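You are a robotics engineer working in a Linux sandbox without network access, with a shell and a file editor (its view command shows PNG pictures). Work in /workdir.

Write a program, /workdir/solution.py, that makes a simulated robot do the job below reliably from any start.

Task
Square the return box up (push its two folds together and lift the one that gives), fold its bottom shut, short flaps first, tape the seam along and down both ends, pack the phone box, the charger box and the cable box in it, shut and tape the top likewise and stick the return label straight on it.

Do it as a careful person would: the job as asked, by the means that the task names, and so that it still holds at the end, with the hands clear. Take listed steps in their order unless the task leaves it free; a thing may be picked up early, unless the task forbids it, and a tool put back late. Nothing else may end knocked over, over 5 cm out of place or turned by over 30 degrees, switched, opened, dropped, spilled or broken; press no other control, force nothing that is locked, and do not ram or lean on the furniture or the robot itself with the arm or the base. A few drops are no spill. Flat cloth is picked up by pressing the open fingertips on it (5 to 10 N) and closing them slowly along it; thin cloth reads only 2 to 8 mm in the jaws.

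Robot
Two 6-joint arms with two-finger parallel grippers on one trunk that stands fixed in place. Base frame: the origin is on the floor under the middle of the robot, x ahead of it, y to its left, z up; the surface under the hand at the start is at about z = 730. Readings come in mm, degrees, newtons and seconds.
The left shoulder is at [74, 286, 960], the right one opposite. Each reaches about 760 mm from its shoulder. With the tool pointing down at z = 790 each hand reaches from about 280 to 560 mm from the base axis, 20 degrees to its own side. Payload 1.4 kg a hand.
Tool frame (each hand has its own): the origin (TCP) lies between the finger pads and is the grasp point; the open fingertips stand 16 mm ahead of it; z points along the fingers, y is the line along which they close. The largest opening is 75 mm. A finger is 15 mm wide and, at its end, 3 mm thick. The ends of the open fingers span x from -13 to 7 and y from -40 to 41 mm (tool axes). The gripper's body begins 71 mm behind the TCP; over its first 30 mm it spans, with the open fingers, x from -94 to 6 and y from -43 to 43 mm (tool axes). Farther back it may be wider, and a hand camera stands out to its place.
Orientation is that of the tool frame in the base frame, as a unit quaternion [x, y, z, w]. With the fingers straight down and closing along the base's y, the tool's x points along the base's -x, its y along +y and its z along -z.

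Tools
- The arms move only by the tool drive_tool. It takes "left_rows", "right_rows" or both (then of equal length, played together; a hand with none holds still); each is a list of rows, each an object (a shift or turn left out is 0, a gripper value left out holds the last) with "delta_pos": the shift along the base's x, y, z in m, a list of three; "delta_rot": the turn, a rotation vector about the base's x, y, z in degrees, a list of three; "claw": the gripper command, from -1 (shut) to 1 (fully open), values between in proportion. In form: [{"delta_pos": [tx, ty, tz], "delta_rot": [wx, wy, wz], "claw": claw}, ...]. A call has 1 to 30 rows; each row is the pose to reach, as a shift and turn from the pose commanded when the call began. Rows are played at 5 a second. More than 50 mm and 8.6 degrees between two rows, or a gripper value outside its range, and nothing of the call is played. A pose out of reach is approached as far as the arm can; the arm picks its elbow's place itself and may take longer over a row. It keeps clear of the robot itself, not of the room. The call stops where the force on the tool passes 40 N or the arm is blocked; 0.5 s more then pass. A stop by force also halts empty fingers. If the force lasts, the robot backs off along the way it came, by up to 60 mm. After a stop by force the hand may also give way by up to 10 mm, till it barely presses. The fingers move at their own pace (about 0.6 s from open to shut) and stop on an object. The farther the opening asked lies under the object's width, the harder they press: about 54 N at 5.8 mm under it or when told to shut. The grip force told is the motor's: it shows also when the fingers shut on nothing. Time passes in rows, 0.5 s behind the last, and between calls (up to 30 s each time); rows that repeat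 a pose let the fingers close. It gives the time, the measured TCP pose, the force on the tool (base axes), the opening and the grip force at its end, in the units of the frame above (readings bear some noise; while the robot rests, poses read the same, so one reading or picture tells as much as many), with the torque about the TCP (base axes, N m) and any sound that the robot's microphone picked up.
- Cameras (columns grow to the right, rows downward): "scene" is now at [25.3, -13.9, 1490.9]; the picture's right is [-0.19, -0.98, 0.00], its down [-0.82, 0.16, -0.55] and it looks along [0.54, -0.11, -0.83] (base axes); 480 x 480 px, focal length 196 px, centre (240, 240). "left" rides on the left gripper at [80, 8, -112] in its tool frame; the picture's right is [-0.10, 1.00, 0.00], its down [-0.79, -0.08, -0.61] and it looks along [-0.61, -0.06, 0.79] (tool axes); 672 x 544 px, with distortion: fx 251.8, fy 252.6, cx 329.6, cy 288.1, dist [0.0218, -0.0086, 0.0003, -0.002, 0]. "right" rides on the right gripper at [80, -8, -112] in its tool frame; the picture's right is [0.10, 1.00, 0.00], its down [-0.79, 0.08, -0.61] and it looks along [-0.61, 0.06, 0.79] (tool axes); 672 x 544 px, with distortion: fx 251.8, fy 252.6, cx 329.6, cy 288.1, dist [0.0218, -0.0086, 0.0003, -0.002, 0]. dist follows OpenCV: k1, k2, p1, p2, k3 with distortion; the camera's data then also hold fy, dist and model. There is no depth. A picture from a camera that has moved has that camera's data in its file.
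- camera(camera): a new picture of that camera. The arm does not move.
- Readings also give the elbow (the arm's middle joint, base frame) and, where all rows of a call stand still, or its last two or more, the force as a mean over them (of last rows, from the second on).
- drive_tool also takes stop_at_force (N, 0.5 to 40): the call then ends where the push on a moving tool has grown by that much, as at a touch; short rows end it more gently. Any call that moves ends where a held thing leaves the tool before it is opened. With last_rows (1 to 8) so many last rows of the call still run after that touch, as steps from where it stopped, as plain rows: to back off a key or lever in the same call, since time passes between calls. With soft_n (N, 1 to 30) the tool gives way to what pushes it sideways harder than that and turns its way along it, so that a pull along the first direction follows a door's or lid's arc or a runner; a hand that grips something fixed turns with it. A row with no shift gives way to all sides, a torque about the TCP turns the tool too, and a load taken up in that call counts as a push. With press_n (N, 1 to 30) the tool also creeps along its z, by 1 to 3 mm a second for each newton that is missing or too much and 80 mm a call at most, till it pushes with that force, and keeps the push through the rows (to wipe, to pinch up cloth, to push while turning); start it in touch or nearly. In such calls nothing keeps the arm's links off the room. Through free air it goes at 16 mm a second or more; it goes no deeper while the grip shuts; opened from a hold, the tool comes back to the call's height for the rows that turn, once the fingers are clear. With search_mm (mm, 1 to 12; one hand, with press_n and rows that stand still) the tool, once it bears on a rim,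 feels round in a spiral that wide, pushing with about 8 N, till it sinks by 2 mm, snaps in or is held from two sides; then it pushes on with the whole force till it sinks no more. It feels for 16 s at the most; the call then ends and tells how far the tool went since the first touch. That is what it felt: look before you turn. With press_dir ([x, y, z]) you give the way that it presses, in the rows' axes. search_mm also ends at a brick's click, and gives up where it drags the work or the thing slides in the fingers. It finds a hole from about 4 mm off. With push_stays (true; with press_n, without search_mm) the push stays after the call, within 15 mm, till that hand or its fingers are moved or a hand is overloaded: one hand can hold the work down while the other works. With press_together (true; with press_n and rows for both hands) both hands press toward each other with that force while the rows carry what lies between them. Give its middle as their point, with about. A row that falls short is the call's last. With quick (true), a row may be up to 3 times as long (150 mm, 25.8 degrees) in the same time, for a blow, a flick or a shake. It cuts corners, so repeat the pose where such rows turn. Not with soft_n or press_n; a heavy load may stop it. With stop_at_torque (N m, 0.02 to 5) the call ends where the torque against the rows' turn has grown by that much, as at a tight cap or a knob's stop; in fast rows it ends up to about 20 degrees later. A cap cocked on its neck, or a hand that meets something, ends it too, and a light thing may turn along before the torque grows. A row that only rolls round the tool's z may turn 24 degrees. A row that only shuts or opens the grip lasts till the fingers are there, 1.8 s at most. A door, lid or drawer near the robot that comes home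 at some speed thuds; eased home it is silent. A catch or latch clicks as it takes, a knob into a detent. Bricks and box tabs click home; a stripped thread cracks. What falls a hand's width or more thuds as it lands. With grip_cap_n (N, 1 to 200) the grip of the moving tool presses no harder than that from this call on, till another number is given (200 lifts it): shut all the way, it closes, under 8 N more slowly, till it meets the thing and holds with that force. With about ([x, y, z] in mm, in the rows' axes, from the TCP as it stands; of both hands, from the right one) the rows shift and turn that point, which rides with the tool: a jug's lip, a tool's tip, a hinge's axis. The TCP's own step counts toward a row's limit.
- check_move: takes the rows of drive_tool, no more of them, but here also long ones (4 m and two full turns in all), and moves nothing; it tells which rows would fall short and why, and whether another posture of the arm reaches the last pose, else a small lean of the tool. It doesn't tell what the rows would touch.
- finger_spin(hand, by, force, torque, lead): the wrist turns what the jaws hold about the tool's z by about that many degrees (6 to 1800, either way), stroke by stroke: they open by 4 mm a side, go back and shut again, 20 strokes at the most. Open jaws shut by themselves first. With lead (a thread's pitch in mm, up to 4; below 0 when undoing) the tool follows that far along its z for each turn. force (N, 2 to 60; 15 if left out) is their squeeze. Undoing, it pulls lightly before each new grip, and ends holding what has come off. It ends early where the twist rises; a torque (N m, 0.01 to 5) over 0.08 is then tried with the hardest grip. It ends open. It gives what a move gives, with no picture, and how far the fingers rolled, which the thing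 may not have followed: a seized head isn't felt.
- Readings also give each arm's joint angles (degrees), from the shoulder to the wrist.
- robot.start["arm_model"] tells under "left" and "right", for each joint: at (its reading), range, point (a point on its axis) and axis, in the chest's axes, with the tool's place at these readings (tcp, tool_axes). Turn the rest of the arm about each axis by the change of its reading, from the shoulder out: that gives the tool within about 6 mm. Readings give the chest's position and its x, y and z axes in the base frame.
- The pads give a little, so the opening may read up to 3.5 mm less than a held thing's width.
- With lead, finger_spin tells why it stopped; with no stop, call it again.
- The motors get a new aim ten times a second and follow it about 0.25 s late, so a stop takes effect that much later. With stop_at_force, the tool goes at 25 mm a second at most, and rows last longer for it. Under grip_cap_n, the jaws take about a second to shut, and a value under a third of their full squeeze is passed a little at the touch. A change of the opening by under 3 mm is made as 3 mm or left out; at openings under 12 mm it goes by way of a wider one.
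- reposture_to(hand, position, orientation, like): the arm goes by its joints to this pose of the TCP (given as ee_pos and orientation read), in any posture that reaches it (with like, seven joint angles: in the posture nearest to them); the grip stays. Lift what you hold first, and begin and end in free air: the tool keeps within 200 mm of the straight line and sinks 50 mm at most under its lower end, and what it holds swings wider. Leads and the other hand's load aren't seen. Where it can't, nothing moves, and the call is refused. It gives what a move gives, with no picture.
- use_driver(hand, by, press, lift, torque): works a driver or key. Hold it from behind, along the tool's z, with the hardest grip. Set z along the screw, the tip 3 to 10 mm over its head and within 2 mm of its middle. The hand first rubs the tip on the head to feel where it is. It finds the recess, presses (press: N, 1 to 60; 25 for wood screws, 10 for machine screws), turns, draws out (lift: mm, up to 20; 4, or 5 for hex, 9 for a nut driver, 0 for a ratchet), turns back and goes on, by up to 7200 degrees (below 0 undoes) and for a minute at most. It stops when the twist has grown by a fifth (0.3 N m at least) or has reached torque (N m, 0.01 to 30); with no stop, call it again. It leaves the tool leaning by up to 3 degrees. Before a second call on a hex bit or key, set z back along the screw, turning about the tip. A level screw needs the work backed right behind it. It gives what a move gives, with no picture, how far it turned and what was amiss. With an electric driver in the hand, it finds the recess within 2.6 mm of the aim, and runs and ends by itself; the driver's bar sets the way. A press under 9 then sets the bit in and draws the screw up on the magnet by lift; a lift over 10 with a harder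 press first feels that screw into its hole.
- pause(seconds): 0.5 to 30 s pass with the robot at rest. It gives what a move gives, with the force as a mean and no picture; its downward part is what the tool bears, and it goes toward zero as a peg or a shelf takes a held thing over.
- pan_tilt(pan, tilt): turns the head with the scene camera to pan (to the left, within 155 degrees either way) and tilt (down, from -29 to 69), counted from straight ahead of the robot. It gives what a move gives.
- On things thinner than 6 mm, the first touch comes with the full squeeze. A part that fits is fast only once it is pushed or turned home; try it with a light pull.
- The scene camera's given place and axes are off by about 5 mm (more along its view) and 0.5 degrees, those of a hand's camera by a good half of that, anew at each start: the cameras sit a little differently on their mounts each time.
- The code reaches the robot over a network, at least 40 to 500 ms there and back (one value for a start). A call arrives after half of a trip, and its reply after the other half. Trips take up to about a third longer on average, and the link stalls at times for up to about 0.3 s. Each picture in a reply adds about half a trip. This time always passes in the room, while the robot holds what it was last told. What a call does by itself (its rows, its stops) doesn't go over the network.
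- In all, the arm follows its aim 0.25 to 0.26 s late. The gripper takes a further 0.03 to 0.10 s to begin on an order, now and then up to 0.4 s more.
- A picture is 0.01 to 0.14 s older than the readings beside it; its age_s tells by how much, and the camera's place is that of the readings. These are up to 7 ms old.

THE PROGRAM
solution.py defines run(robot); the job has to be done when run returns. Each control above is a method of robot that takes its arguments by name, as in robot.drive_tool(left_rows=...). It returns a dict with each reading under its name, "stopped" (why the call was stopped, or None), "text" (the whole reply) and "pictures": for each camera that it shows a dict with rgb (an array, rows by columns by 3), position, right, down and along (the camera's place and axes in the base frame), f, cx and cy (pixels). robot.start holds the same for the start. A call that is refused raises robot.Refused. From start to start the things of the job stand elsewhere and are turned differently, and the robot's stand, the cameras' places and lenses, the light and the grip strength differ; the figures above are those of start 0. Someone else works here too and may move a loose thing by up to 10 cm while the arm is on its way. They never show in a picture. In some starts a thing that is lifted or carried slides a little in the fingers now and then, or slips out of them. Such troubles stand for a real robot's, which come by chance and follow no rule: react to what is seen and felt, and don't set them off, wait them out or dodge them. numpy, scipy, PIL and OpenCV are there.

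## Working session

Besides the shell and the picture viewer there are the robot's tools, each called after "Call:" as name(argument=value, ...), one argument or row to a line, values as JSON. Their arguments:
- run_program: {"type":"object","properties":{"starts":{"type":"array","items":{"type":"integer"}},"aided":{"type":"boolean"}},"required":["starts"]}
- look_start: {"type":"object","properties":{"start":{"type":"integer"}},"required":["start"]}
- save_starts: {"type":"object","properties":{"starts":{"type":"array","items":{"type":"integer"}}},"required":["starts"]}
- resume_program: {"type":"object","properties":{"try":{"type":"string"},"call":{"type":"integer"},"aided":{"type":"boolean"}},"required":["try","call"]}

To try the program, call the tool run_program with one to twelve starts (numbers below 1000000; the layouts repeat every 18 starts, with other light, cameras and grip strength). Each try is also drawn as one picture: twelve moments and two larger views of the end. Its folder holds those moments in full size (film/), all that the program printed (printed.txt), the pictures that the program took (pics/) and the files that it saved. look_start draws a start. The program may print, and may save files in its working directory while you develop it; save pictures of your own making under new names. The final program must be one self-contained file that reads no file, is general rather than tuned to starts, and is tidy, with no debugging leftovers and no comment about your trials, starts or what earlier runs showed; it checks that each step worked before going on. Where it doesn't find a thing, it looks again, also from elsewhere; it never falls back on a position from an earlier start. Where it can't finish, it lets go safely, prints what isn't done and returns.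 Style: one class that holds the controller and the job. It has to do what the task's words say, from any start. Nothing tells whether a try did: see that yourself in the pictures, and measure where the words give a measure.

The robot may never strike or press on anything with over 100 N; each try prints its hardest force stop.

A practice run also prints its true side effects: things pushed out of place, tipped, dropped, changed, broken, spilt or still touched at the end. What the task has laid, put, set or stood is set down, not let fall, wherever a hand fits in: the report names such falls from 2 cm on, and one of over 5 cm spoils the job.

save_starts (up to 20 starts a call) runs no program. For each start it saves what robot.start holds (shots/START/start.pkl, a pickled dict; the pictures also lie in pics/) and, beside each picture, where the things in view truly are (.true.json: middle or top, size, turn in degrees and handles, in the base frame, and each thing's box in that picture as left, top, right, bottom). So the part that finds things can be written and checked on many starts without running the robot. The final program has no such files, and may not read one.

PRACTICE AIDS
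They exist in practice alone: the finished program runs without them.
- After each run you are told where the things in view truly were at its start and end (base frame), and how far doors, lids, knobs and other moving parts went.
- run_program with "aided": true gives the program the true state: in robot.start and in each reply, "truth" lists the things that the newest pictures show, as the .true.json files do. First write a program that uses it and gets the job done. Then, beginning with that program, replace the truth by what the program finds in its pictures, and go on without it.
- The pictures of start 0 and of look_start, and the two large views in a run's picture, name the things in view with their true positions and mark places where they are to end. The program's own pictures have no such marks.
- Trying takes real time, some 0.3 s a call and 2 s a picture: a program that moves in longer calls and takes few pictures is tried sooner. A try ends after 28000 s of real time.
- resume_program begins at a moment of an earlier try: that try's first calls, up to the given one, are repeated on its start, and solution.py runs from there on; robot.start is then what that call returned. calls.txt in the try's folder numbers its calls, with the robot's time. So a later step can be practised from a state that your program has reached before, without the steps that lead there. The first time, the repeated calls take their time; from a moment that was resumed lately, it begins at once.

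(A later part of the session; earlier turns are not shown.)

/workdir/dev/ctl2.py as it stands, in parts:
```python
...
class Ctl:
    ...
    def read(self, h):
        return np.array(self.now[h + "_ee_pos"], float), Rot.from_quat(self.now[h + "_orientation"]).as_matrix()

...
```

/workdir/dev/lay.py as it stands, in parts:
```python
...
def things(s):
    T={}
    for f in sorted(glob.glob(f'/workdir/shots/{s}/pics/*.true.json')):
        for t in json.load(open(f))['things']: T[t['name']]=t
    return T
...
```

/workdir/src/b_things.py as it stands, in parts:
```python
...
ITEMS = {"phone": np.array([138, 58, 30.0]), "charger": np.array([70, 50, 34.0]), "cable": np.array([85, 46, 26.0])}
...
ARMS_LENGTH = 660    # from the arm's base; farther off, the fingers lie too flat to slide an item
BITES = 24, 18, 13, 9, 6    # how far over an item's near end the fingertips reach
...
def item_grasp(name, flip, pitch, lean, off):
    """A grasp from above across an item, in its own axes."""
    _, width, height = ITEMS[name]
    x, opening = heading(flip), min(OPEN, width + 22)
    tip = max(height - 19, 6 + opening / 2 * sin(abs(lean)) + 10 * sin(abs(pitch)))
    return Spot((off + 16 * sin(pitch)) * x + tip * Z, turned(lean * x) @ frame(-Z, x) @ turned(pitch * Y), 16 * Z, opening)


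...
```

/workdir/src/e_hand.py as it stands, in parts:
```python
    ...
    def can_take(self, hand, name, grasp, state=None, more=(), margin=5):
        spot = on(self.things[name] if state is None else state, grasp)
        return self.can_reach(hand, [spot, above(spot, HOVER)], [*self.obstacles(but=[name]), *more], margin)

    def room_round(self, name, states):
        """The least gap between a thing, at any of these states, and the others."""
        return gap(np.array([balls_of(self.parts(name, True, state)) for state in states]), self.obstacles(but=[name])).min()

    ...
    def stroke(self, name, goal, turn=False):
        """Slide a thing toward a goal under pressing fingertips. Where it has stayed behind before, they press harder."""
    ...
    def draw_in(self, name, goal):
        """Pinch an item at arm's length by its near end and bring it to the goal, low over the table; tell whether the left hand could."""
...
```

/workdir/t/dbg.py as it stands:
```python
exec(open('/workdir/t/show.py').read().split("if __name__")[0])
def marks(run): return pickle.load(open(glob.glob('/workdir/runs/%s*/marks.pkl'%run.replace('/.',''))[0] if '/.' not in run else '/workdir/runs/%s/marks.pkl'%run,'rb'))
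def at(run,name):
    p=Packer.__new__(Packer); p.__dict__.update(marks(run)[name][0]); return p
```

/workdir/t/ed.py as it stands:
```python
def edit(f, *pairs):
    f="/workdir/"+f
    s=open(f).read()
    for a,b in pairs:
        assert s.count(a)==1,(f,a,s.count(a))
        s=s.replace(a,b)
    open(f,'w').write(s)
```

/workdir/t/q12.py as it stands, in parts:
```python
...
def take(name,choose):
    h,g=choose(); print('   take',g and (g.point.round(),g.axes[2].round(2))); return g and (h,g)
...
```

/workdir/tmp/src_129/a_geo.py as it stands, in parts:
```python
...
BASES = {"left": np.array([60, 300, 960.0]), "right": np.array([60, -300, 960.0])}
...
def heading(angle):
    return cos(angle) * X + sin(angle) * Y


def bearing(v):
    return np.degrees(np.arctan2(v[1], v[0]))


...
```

```bash
cd /workdir; ls src; wc -l src/*; grep -n "def draw_in" -A62 src/*.py | cut -d- -f2- | head -120
```

```text
a_geo.py
b_things.py
c_ctl.py
d_see.py
e_hand.py
f_box.py
g_job.py
z_run.py
   235 src/a_geo.py
   229 src/b_things.py
   247 src/c_ctl.py
   317 src/d_see.py
   284 src/e_hand.py
   493 src/f_box.py
   123 src/g_job.py
     4 src/z_run.py
  1932 total
src/e_hand.py:190:    def draw_in(self, name, goal):
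191-        """Pinch an item at arm's length by its near end and bring it to the goal, low over the table; tell whether the left hand could."""
192-        def choose():
193-            grasps = (item_grasp(name, flip, -pitch, 0, ITEMS[name][0] / 2 + 13 - bite) for bite in BITES for pitch in (45, 50, 53) for flip in (0, 180))
194-            return "left", next((grasp for grasp in grasps if all(self.can_take("left", name, grasp, state, margin=2) for state in (None, goal))), None)
195-
196-        if not self.take(name, choose):
197-            return False
198-        self.carry("left", goal, 20)
199-        self.look(name, ["left"])
200-        return True
201-
202-    def topple(self, name):
203-        """Draw the top of an item that stands on a side or an end to where there is room, so that it comes to lie flat."""
204-        def room(goal):
205-            return min(40, self.room_round(name, [goal])) - 2 * max(0, gap(np.array([[*goal[:2], TABLE, 15]]), [self.table]) + 15)
206-
207-        state = self.things[name]
208-        self.stroke(name, max((state + 50 * heading(state[2] + side) for side in (-90, 90)), key=room))
209-
210-    def clear_table(self):
211-        """Put the items that are still to be packed aside."""
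212-        for _ in range(12):
213-            strays = sorted((name for name in ITEMS if name in self.things and not self.lies_aside(name)), key=lambda name: -self.lie[name])
214-            if not strays:
215-                return
216-            if self.lie[strays[0]]:
217-                self.topple(strays[0])
218-            elif not any(self.set_aside(name) for name in strays):
219-                self.bring_near(strays[0])
220-        raise RuntimeError("the items are still in the way")
221-
222-    def plan_gun(self, goal):
223-        """A grasp of the right hand and the place, at the goal or on the way to it, to which it can carry the tape gun; or None."""
224-        state = self.things["gun"]
225-        options = sorted(itertools.product(range(-60, -130, -12), range(-15, -46, -5), (0, -6, 6, -12, 12)), key=lambda option: np.abs(option) @ [1, 0.4, 2])
226-        grasps = [gun_grasp(-48, 0, pitch, 0) for pitch in (12, 0, 24)] + [gun_grasp(along, 180, pitch, lean) for along, pitch, lean in options]
227-        grasps = [grasp for grasp in grasps if self.can_take("right", "gun", grasp)]
228-        ends = [state + part * np.r_[goal[:2] - state[:2], wrap(goal[2] - state[2])] for part in (1, 0.85, 0.7, 0.5)]
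229-        return next(((grasp, end) for end in ends for grasp in grasps if self.can_take("right", "gun", grasp, end)), None)
230-
231-    def turn_gun_over(self):
232-        """Hang the overturned tape gun from its handle's end, which turns between the pads, and lay it down the other way."""
233-        def choose():
234-            nonlocal flip, up
235-            for top, pitch, width, flip in itertools.product((-40, -20, -55, 20), (0, -15, -30), (0, 150, 300, -150), (0, 180)):
236-                up = hoisting(flip, (pitch, top), width, 1)
237-                if self.can_reach("right", [on(self.things["gun"], spot) for spot in (*up, above(up[0], HOVER))], self.obstacles(but=["gun"])):
238-                    return "right", up[0]
239-            raise RuntimeError("the overturned tape gun is out of reach")
240-
241-        flip = up = None
242-        self.take("gun", choose)
243-        self.things["gun"], self.held["right"] = self.held["right"].source, None
244-        goal = np.array([*GUN_STAND[:2], 150 if flip else 15])
245-        down = [on(goal, spot._replace(opening=0)) for spot in hoisting(180 - flip, (-45, -80), 350, 0)[::-1]]
246-        self.grip("right", 0, 22)
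247-        self.go(step=15, right=[on(self.things["gun"], spot._replace(opening=0)) for spot in up[1:]])
248-        self.grip("right", 0)
249-        self.travel("right", down[0], but=["gun"])
250-        for force, spots in ((200, down[1]), (18, down[2]), (35, down[3:])):
251-            self.grip("right", 0, force)
252-            self.go(step=12, right=spots)
```

```bash
cd /workdir; cat t/q12.py; cat t/s7.py; diff -r tmp/src_129 src
```

```text
exec(open('/workdir/t/dbg.py').read())
import time
p=at('127_start1054/.','square_up1')
def take(name,choose):
    h,g=choose(); print('   take',g and (g.point.round(),g.axes[2].round(2))); return g and (h,g)
p.take=take; p.carry=lambda *a: print('   carry',a); p.look=lambda *a:0; p.park=lambda *a:0; p.stroke=lambda *a: print('   stroke',a)
for x in (719,730,740,746,752):
    p.things['cable']=np.array([x,57.7,-21.7]); t=time.time(); print(x); p.bring_near('cable'); print('   %.1fs'%(time.time()-t))
RESUME, LOUD, RETRY, PEEK, STOP = None, True, 8, (), None
def script(p):
    global BITES
    name = "cable"
    def where():
        p.picture("scene"); t = p.robot.T.get("cable box"); return t and (t["centre"], t["yaw"])
    p.survey(); p.mark("surveyed")
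    st = p.things[name].copy()
    def limit(test):
        x = 690
        while test(np.r_[x, st[1:]]): x += 2
        return x
    print("EST", st, "base", p.base("left"), "offs", p.offsets["left"], "limits",
          [limit(lambda s: any(p.can_take("left", name, item_grasp(name, f, -q, 0, 55.5 - b), s, margin=2) for f in (0, 180) for q in (45, 50, 53))) for b in BITES])
    p.set_aside("phone"); p.set_aside("charger"); p.mark("two")
    k = int(abs(p.offsets["left"][3]) * 1000) % 3
    if k:
        BITES = BITES[-k:]; print("FORCED", BITES)
        print("trouble", p.attempt(functools.partial(p.bring_near, name)), where())
        BITES = 24, 18, 13, 9, 6
    print("trouble", p.attempt(p.clear_table), where())
diff -r tmp/src_129/b_things.py src/b_things.py
25a26,27
> ARMS_LENGTH = 660    # from the arm's base; farther off, the fingers lie too flat to slide an item
> BITES = 24, 18, 13, 9, 6    # how far over an item's near end the fingertips reach
diff -r tmp/src_129/e_hand.py src/e_hand.py
4c4
<         """Grip a thing with the hand and the grasp, in the thing's own axes, that choose() gives; give these two."""
---
>         """Grip a thing with the hand and the grasp, in the thing's own axes, that choose() gives; give these two, or None if it has none."""
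9a10,11
>             if not grasp:
>                 return None
148d149
<         length, width, height = ITEMS[name]
151c152
<         options += [(flip, -pitch, 0, min(34, length / 2 - 8)) for flip in (0, 180) for pitch in (45, 50, 52)]    # by its near end, at arm's length
---
>         _, width, height = ITEMS[name]
170,172c171
<             if not plan:
<                 raise RuntimeError(f"the {name} is out of reach")
<             return "left", plan[0]
---
>             return "left", plan and plan[0]
174,175c173
<         if plan:
<             self.take(name, choose)
---
>         if plan and self.take(name, choose):
181c179
<         """Slide an item to where the left hand can take it."""
---
>         """Draw or slide an item to where the left hand can take it."""
187c185,186
<                 self.stroke(name, goal)
---
>                 if not (np.linalg.norm(state[:2] - BASES["left"][:2]) > ARMS_LENGTH and self.draw_in(name, goal)):
>                     self.stroke(name, goal)
189a189,200
> 
>     def draw_in(self, name, goal):
>         """Pinch an item at arm's length by its near end and bring it to the goal, low over the table; tell whether the left hand could."""
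>         def choose():
>             grasps = (item_grasp(name, flip, -pitch, 0, ITEMS[name][0] / 2 + 13 - bite) for bite in BITES for pitch in (45, 50, 53) for flip in (0, 180))
>             return "left", next((grasp for grasp in grasps if all(self.can_take("left", name, grasp, state, margin=2) for state in (None, goal))), None)
> 
>         if not self.take(name, choose):
>             return False
>         self.carry("left", goal, 20)
>         self.look(name, ["left"])
>         return True
```

```bash
cd /workdir; sed -n 1,189p src/e_hand.py; cat t/dbg.py; cat mk
```

```text
    # ------------------------------------------------------------ moving things about
    def take(self, name, choose):
        """Grip a thing with the hand and the grasp, in the thing's own axes, that choose() gives; give these two, or None if it has none."""
        lie = self.lie[name]
        for _ in range(3):
            if self.lie[name] != lie:
                raise RuntimeError(f"the {name} has tipped over")
            hand, grasp = choose()
            if not grasp:
                return None
            self.travel(hand, above(on(self.things[name], grasp), HOVER))
            if self.look(name, [hand]) < 15 and self.can_take(hand, name, grasp, margin=1):
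                break
        else:
            raise RuntimeError(f"the {name} does not stay in its place")
        spot = on(self.things[name], grasp)
        self.go(step=20, **{hand: [above(spot, 35), spot]})
        width, force, weight, centre = GRIPS[name]
        if abs(self.grip(hand, 0, force) - width) > 4:
            raise RuntimeError(f"the fingers missed the {name}")
        position, axes = pose_of(grasp)
        origin = -(position + self.miss(hand)[2] * Z) @ axes
        balls = balls_of(placed(shape(name, whole=True), origin, axes.T))
        self.held[hand] = SimpleNamespace(name=name, origin=origin, axes=axes.T, weight=weight, centre=origin + centre @ axes,
                                          balls=balls, opening=grasp.opening, source=self.things[name])
        self.homes.setdefault(name, self.things[name])
        self.things[name] = np.zeros(6)
        return hand, grasp

    def holding(self, hand, state, height=TABLE):
        """The spot at which the held thing has this state."""
        origin, axes = self.in_hand(hand)
        return on(state, Spot(TCP, axes.T, origin), height)

    def lower(self, hand, state, height=TABLE, opening=None):
        """From above its place, set the held thing down and let go of it."""
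        held, spot = self.held[hand], self.holding(hand, state, height)
        self.go(step=25, **{hand: above(spot, 20)})
        self.go(step=8, **{hand: above(spot, 2)})
        self.held[hand], self.things[held.name] = None, np.array(state[:3], float)
        self.go(rows=3, **{hand: spot})
        self.grip(hand, opening or held.opening)

    def carry(self, hand, state, rise):
        """Lift the held thing, bring it to another place on the table and leave it there."""
        self.shift(hand, rise * Z, step=15, rows=3)
        goal = above(self.holding(hand, state), rise)
        way = np.array([self.joints_at(hand, spot) for spot in line(self.aim[hand], goal, 20)])
        if joint_room(way - self.offsets[hand]).min() > 3 and self.clearance(hand, way, self.balls(hand), self.obstacles()).min() > 12:
            self.go(**{hand: goal})
        else:
            self.travel(hand, goal)
        self.lower(hand, state)
        self.shift(hand, HOVER * Z)

    def can_take(self, hand, name, grasp, state=None, more=(), margin=5):
        spot = on(self.things[name] if state is None else state, grasp)
        return self.can_reach(hand, [spot, above(spot, HOVER)], [*self.obstacles(but=[name]), *more], margin)

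    def room_round(self, name, states):
        """The least gap between a thing, at any of these states, and the others."""
        return gap(np.array([balls_of(self.parts(name, True, state)) for state in states]), self.obstacles(but=[name])).min()

    def weight(self, name):
        return GRIPS[name][2] if name in GRIPS else 1.2 + sum(self.weight(item) for item in ITEMS if item not in self.things)

    def slide(self, name, goal, slack):
        """Slide a thing to within the slack (mm, degrees) of a goal (x, y, yaw)."""
        for _ in range(8):
            if near(self.things[name], goal, slack):
                return
            self.stroke(name, goal, turn=slack[1] < 180)
        raise RuntimeError(f"the {name} does not slide to its place")

    def stroke(self, name, goal, turn=False):
        """Slide a thing toward a goal under pressing fingertips. Where it has stayed behind before, they press harder."""
        def tips(state, rise=0, push=TCP):
            return {hand: moved(riding(state, touch), rise * Z, push=push) for hand, touch in touches.items()}

        touches, way = self.plan_slide(name, goal, turn)
        press, drag = 2.5 + 1.7 * self.weight(name) + 2.5 * min(self.lagged[name], 3), 1 + self.weight(name)
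        self.park(*(hand for hand in HANDS if hand not in touches))
        for hand, spot in tips(way[0], 60).items():
            self.travel(hand, spot)
        if self.look(name, ["scene", *touches]) > 15:
            return
        way += np.linspace(1, 0, len(way))[:, None] * (self.things[name][:3] - way[0])
        self.go(step=20, **tips(way[0], 4))
        self.go(rows=4, **tips(way[0], 0, -press * Z))
        paths = {hand: [tips(state)[hand] for state in way] for hand in touches}
        self.go(step=14, **{hand: [b._replace(push=drag * unit(b.point - a.point) - press * Z) for a, b in zip(path, path[1:])]
                            for hand, path in paths.items()})
        for _ in range(3):
            short = {hand: (path[-1].point - self.where(hand)) * [1, 1, 0] for hand, path in paths.items()}
            self.note("slid", *short.values())
            if np.abs([*short.values()]).max() > 3:
                self.go(rows=3, **{hand: moved(self.aim[hand], short[hand]) for hand in touches})
        self.things[name][:3] = way[-1]
        self.go(rows=3, **tips(way[-1], 2))
        self.go(**tips(way[-1], 60))
        self.look(name, ["scene", *touches])
        self.lagged[name] = (self.lagged[name] + 1) * (np.linalg.norm(self.things[name][:2] - way[-1, :2]) > 0.3 * np.linalg.norm(way[0, :2] - way[-1, :2]) + 8)

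    def plan_slide(self, name, goal, turn):
        """Fingertips on the thing (two turn it, one only draws it along) and a free way toward the goal."""
        state, blocks = self.things[name], self.obstacles(but=[name])
        start, goal = state[:3], np.array([*goal[:2], state[2] + np.clip(wrap(goal[2] - state[2]), -50, 50)])
        top, across = balls_of(self.parts(name, whole=True))[:, 2].max() - TABLE + 2 * (name == "box"), 95 * heading(90 - (start[2] + goal[2]) / 2)
        top = 108 if name == "gun" and self.lie[name] > 1 else top
        plans = [({"left": across, "right": -across}, goal, 17)] * turn
        plans += [({hand: TCP}, np.r_[goal[:2], start[2]], count) for count in (17, 9) for hand in HANDS[::1 if goal[1] > 0 else -1]]

        def room(way):
            return min(20, self.room_round(name, [np.r_[step, state[3:]] for step in way]))

        def fingers(hand, point, way, tilts):
            out = heading(bearing(way[len(way) // 2, :2] + turned(way[len(way) // 2, 2] * Z)[:2] @ point - BASES[hand][:2]))
            touches = (Spot(point + top * Z, turned(aside * out) @ frame(sin(lean) * out - cos(lean) * Z, -out) @ turned(roll * Z), opening=0)
                       for lean, aside, roll in tilts)
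            return next((touch for touch in touches if self.can_reach(hand, [above(riding(step, touch), rise) for step in way[::4] for rise in (0, 60)], blocks)), None)

        upright = [(lean, 0, 0) for lean in (8, 0, -10, 15, 22)]
        tilted = sorted(itertools.product((0, 15, 30, 40, 50, 56, 64, 72), (0, -20, 20, -40, 40), (0, -45, 45, -90, 90)), key=lambda tilt: np.abs(tilt) @ [1, 1, 0.2])
        for tilts, (points, end, count) in itertools.product((upright, tilted), plans):
            way = max(((np.linspace(start, end, 17) + np.outer(sin(np.linspace(0, 180, 17)), [*bulge, 0]))[:count]
                       for bulge in sorted(itertools.product(range(-90, 91, 30), repeat=2), key=np.linalg.norm)), key=lambda way: room(way[2:]))
            touches = {hand: fingers(hand, point, way, tilts) for hand, point in points.items()}
            if all(touches.values()) and room(way[2:]) > min(15, room([start])):
                arms = [[arm_balls(self.base(hand), self.joints_at(hand, riding(step, touch)), hand_balls(0)) for hand, touch in touches.items()] for step in way[::4]]
                if len(touches) == 1 or min(apart(*pair) for pair in arms) > self.elbow_room + 12:
                    return touches, way
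        raise RuntimeError(f"no hand can slide the {name}")

    # ------------------------------------------------------------ making room
    def packing_grasp(self, name, place=None):
        """The left hand's grasp with which an item fits into the box, if the hand can take it so where it lies, or with ease at a place."""
        pitch, off = PACKING[name][:2]
        grasps = [item_grasp(name, flip, pitch, 0, off) for flip in (0, 180)]
        open_box = block((*FILLING[:2], TABLE + 80), (226, 176, 160), turned(FILLING[2] * Z))
        more, margin = ([], 3) if place is None else ([open_box], 5)
        return next((grasp for grasp in grasps if not self.lie[name] and self.can_take("left", name, grasp, place, more, margin)), None)

    def lies_aside(self, name, place=None):
        """Whether an item is out of the way and can be packed from where it lies, or from a place."""
        return balls_of(self.parts(name, True, place))[:, 1].min() > ASIDE - 10 * (place is None) and self.packing_grasp(name, place)

    def plan_aside(self, name):
        """A grasp of the left hand and a place for the item beside the work, or None."""
        options = sorted(itertools.product((0, 180), range(-55, 56, 5), (0, -8, 8, -16, 16), (0, -12, 12, -24, 24)),
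                         key=lambda option: np.abs(option) @ [0, 1, 5, 0.7])
        _, width, height = ITEMS[name]
        grasps = (item_grasp(name, *option) for option in options)
        grasps = (grasp for grasp in grasps if grasp.point[2] + abs(grasp.axes[2, 1]) * width / 2 < height - 11)
        places = sorted(itertools.product(range(330, 561, 15), range(ASIDE + 25, 420, 15), range(0, 360, 30)),
                        key=lambda place: np.hypot(place[0] - 330, 2 * (place[1] - ASIDE)))
        places = [np.array(place) for place in places if gap(np.array([[*place[:2], TABLE, 0]]), [self.table]) < 1]
        for grasp in itertools.islice((grasp for grasp in grasps if self.can_take("left", name, grasp)), 0, 200, 20):
            for place in places:
                if self.can_take("left", name, grasp, place) and self.room_round(name, [place]) > 32 and self.lies_aside(name, place):
                    return grasp, place

    def set_aside(self, name):
        """Put an item where it is out of the way and can be packed from; tell whether the left hand could."""
        plan = self.plan_aside(name)

        def choose():
            nonlocal plan
            if not self.can_take("left", name, plan[0]):
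                plan = self.plan_aside(name)
            return "left", plan and plan[0]

        if plan and self.take(name, choose):
            self.carry("left", plan[1], 50)
            self.look(name, ["left"])
        return bool(plan)

    def bring_near(self, name):
        """Draw or slide an item to where the left hand can take it."""
        state = self.things[name]
        shifts = sorted(itertools.product(range(-160, 161, 20), range(-160, 161, 20), [0]), key=np.linalg.norm)
        grasps = [item_grasp(name, flip, pitch, 0, 0) for flip in (0, 180) for pitch in (-15, 0, 15)]
        for goal in state + shifts:
            if self.room_round(name, [goal]) > 25 and any(self.can_take("left", name, grasp, goal) for grasp in grasps):
                if not (np.linalg.norm(state[:2] - BASES["left"][:2]) > ARMS_LENGTH and self.draw_in(name, goal)):
                    self.stroke(name, goal)
                return self.park("right")
        raise RuntimeError(f"there is no room to bring the {name} to")

exec(open('/workdir/t/show.py').read().split("if __name__")[0])
def marks(run): return pickle.load(open(glob.glob('/workdir/runs/%s*/marks.pkl'%run.replace('/.',''))[0] if '/.' not in run else '/workdir/runs/%s/marks.pkl'%run,'rb'))
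def at(run,name):
    p=Packer.__new__(Packer); p.__dict__.update(marks(run)[name][0]); return p
#!/bin/bash
# mk [script]: build solution.py, with a dev script or plain
cd /workdir
if [ -n "$1" ]; then cat src/[a-y]_*.py t/devtail.py t/$1.py > solution.py; else cat src/[a-z]_*.py | grep -v 'self.note(\|self.share' > solution.py; fi
python3 -m py_compile solution.py && wc -l solution.py
```

```bash
cd /workdir; cat > t/e1.py <<'EOF'
from ed import edit
edit('src/e_hand.py',
('''        state = self.things[name]
        shifts = sorted(itertools.product(range(-160, 161, 20)''','''        if np.linalg.norm(self.things[name][:2] - BASES["left"][:2]) > ARMS_LENGTH and self.draw_in(name):
            return
        state = self.things[name]
        shifts = sorted(itertools.product(range(-160, 161, 20)'''),
('''                if not (np.linalg.norm(state[:2] - BASES["left"][:2]) > ARMS_LENGTH and self.draw_in(name, goal)):
                    self.stroke(name, goal)
''','''                self.stroke(name, goal)
'''),
('''    def draw_in(self, name, goal):
        """Pinch an item at arm's length by its near end and bring it to the goal, low over the table; tell whether the left hand could."""
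        def choose():
            grasps = (item_grasp(name, flip, -pitch, 0, ITEMS[name][0] / 2 + 13 - bite) for bite in BITES for pitch in (45, 50, 53) for flip in (0, 180))
            return "left", next((grasp for grasp in grasps if all(self.can_take("left", name, grasp, state, margin=2) for state in (None, goal))), None)

        if not self.take(name, choose):
''','''    def draw_in(self, name):
        """Pinch an item at arm's length by its near end and draw it in, low over the table; tell whether the left hand could."""
        def choose():
            nonlocal goal
            state = self.things[name]
            inward = bearing(BASES["left"][:2] - state[:2])
            goals = [state + far * heading(inward + side) for far in (70, 45, 25) for side in (0, -30, 30)]
            grasps = (item_grasp(name, flip, -pitch, 0, ITEMS[name][0] / 2 + 13 - bite) for bite in BITES for pitch in (45, 50, 53) for flip in (0, 180))
            for grasp in (grasp for grasp in grasps if self.can_take("left", name, grasp, margin=2)):
                for goal in goals:
                    if self.room_round(name, [goal]) > 15 and self.can_take("left", name, grasp, goal, margin=2):
                        return "left", grasp
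            return "left", None

        goal = None
        if not self.take(name, choose):
'''))
EOF
PYTHONPATH=t python3 t/e1.py; grep -n "def heading" -A3 src/a_geo.py; grep -n "def item_grasp" -A10 src/*.py; ./mk s7; python3 t/q12.py; python3 - <<'EOF'
exec(open('/workdir/t/dbg.py').read())
for m in marks('127_start1054/.'): print(m, end=' ')
p=at('127_start1054/.','square_up1'); print(p.things)
EOF
```

```text
61:def heading(angle):
62-    return cos(angle) * X + sin(angle) * Y
63-
64-
src/b_things.py:96:def item_grasp(name, flip, pitch, lean, off):
src/b_things.py-97-    """A grasp from above across an item, in its own axes."""
src/b_things.py-98-    _, width, height = ITEMS[name]
src/b_things.py-99-    x, opening = heading(flip), min(OPEN, width + 22)
src/b_things.py-100-    tip = max(height - 19, 6 + opening / 2 * sin(abs(lean)) + 10 * sin(abs(pitch)))
src/b_things.py-101-    return Spot((off + 16 * sin(pitch)) * x + tip * Z, turned(lean * x) @ frame(-Z, x) @ turned(pitch * Y), 16 * Z, opening)
src/b_things.py-102-
src/b_things.py-103-
src/b_things.py-104-def gun_grasp(along, flip, pitch, lean):
src/b_things.py-105-    """A grasp from above across the tape gun's handle, in the gun's own axes."""
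src/b_things.py-106-    return Spot(np.array([along, -17, 25 + 30 * sin(abs(lean))]), turned(lean * X) @ frame(-Z, heading(flip)) @ turned(pitch * Y), TCP, 60)
2110 solution.py
719
   take (array([-19.,   0.,  14.]), array([-0.77,  0.  , -0.64]))
   carry ('left', array([653.3 ,  81.86, -21.7 ]), 20)
   0.0s
730
   take (array([-19.,   0.,  14.]), array([-0.8,  0. , -0.6]))
   carry ('left', array([664.17,  81.51, -21.7 ]), 20)
   0.0s
740
   take (array([-25.,   0.,  14.]), array([-0.8,  0. , -0.6]))
   carry ('left', array([674.06,  81.2 , -21.7 ]), 20)
   0.0s
746
   take (array([-34.,   0.,  14.]), array([-0.8,  0. , -0.6]))
   carry ('left', array([680.  ,  81.01, -21.7 ]), 20)
   0.0s
752
   take (array([-37.,   0.,  14.]), array([-0.8,  0. , -0.6]))
   carry ('left', array([685.93,  80.83, -21.7 ]), 20)
   0.0sTraceback (most recent call last):
  File "<stdin>", line 1, in <module>
  File "<string>", line 1, in <module>
  File "<string>", line 2, in <module>
  File "<string>", line 2, in <module>
ModuleNotFoundError: No module named 'data'
```

```bash
cd /workdir; ls runs | grep "^130\|^129"; for d in runs/130*; do echo $d; grep -v "^ *\(look\|go\|slid\)" $d/printed.txt | cut -c1-220 | head -40; done 2>/dev/null | head -90
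```

```text
129_start1056
129_start1057
129_start1058
129_start1059
129_start1060
129_start1061
129_start1062
129_start1063
129_start1064
129_start1065
129_start1066
129_start1072
130_start1036
130_start1072
130_start1090
130_start1108
130_start1126
130_start1144
runs/130_start1036
gauge [-0.  -3.2  0.2] share 0.87
@ surveyed 53
EST [716.6  54.7 -22.1] base [ 46.1 300.6 964.9] offs [-0.1  0.4 -0.8 -2.9  0.3 -0. ] limits [690, 690, 690, 690, 690]
@ two 81
FORCED (6,)
@ cable0 81
  ! 91 drive_tool [('stopped', 'stopped in row 3 (left hand): the force on the tool passed its limit at 40 N (the readings are from after the stop); the commanded pose is now the measured one')]
TROUBLE 93 RuntimeError('stopped in row 3 (left hand): the force on the tool passed its limit at 40 N (the readings are from after the stop); the commanded pose is now the measured one') ['bring_near:1214', 'stroke:1126'
trouble stopped in row 3 (left hand): the force on the tool passed its limit at 40 N (the readings are from after the stop); the commanded pose is now the measured one ([708.0, 60.0, 743.0], 158.0)
@ clear_table0 95
TROUBLE 117 RuntimeError('the cable does not stay in its place') ['clear_table:1246', '<genexpr>:1246', 'set_aside:1201', 'take:1044']
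trouble the cable does not stay in its place ([557.0, 134.0, 743.0], 158.0)
end 118 t202 cpu 20 pics 30 21:11:11 21:16:13
runs/130_start1072
gauge [-0.5 -0.2  0.2] share 0.89
@ surveyed 53
EST [716.2  57.4 -22. ] base [ 46.7 300.8 964.6] offs [-0.   0.3 -0.6 -2.8  0.3 -0. ] limits [690, 690, 690, 690, 690]
@ two 81
FORCED (9, 6)
@ cable0 81
trouble None ([712.0, 58.0, 743.0], 158.0)
@ clear_table0 97
trouble None ([554.0, 222.0, 743.0], 90.0)
end 112 t190 cpu 15 pics 27 21:11:46 21:16:26
runs/130_start1090
gauge [-1.4 -1.5  0.2] share 0.88
@ surveyed 53
EST [714.8  56.2 -22.2] base [ 46.4 301.5 964.9] offs [ 0.   0.4 -0.7 -2.9  0.2  0.2] limits [690, 690, 690, 690, 690]
@ two 81
FORCED (6,)
@ cable0 81
trouble None ([716.0, 57.0, 743.0], 158.0)
@ clear_table0 97
  ! 106 drive_tool [('stopped', 'stopped in row 4 (left hand): the arm was blocked (hand on something outside); the commanded pose is now the measured one')]
TROUBLE 108 RuntimeError('stopped in row 4 (left hand): the arm was blocked (hand on something outside); the commanded pose is now the measured one') ['bring_near:1214', 'stroke:1118', 'go:573', 'play:602']
trouble stopped in row 4 (left hand): the arm was blocked (hand on something outside); the commanded pose is now the measured one ([716.0, 57.0, 743.0], 158.0)
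end 110 t215 cpu 17 pics 28 21:11:09 21:16:11
runs/130_start1108
gauge [ 0.9 -2.7  0.4] share 0.88
@ surveyed 53
EST [717.1  57.7 -21.8] base [ 46.2 300.1 964.8] offs [-0.2  0.4 -0.7 -2.9  0.1  0.3] limits [690, 690, 690, 690, 690]
ERR 72 RuntimeError('the fingers missed the charger') [('script', 2094), ('set_aside', 1201), ('take', 1049)]
end 72 t157 cpu 11 pics 18 21:11:11 21:14:54
runs/130_start1126
gauge [ 0.3 -1.6  0.3] share 0.88
@ surveyed 53
EST [716.7  57.2 -22. ] base [ 46.2 300.  964.6] offs [-0.2  0.3 -0.6 -2.9  0.2  0. ] limits [690, 690, 690, 690, 690]
@ two 81
@ clear_table0 81
trouble None ([552.0, 226.0, 743.0], 90.0)
end 114 t209 cpu 17 pics 27 21:11:11 21:16:19
runs/130_start1144
gauge [-0.1 -1.3  0.1] share 0.89
@ surveyed 53
EST [716.6  56.2 -22.3] base [ 46.  301.2 965. ] offs [-0.   0.4 -0.6 -3.   0.2 -0. ] limits [690, 690, 690, 690, 690]
@ two 81
FORCED (9, 6)
@ cable0 81
  ! 90 drive_tool [('stopped', 'stopped in row 3 (left hand): the force on the tool passed its limit at 40 N (the readings are from after the stop); the commanded pose is now the measured one')]
TROUBLE 92 RuntimeError('stopped in row 3 (left hand): the force on the tool passed its limit at 40 N (the readings are from after the stop); the commanded pose is now the measured one') ['bring_near:1214', 'stroke:1126'
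trouble stopped in row 3 (left hand): the force on the tool passed its limit at 40 N (the readings are from after the stop); the commanded pose is now the measured one ([712.0, 59.0, 743.0], 158.0)
@ clear_table0 94
trouble None ([553.0, 226.0, 743.0], 90.0)
end 122 t207 cpu 17 pics 29 21:11:48 21:16:53
```

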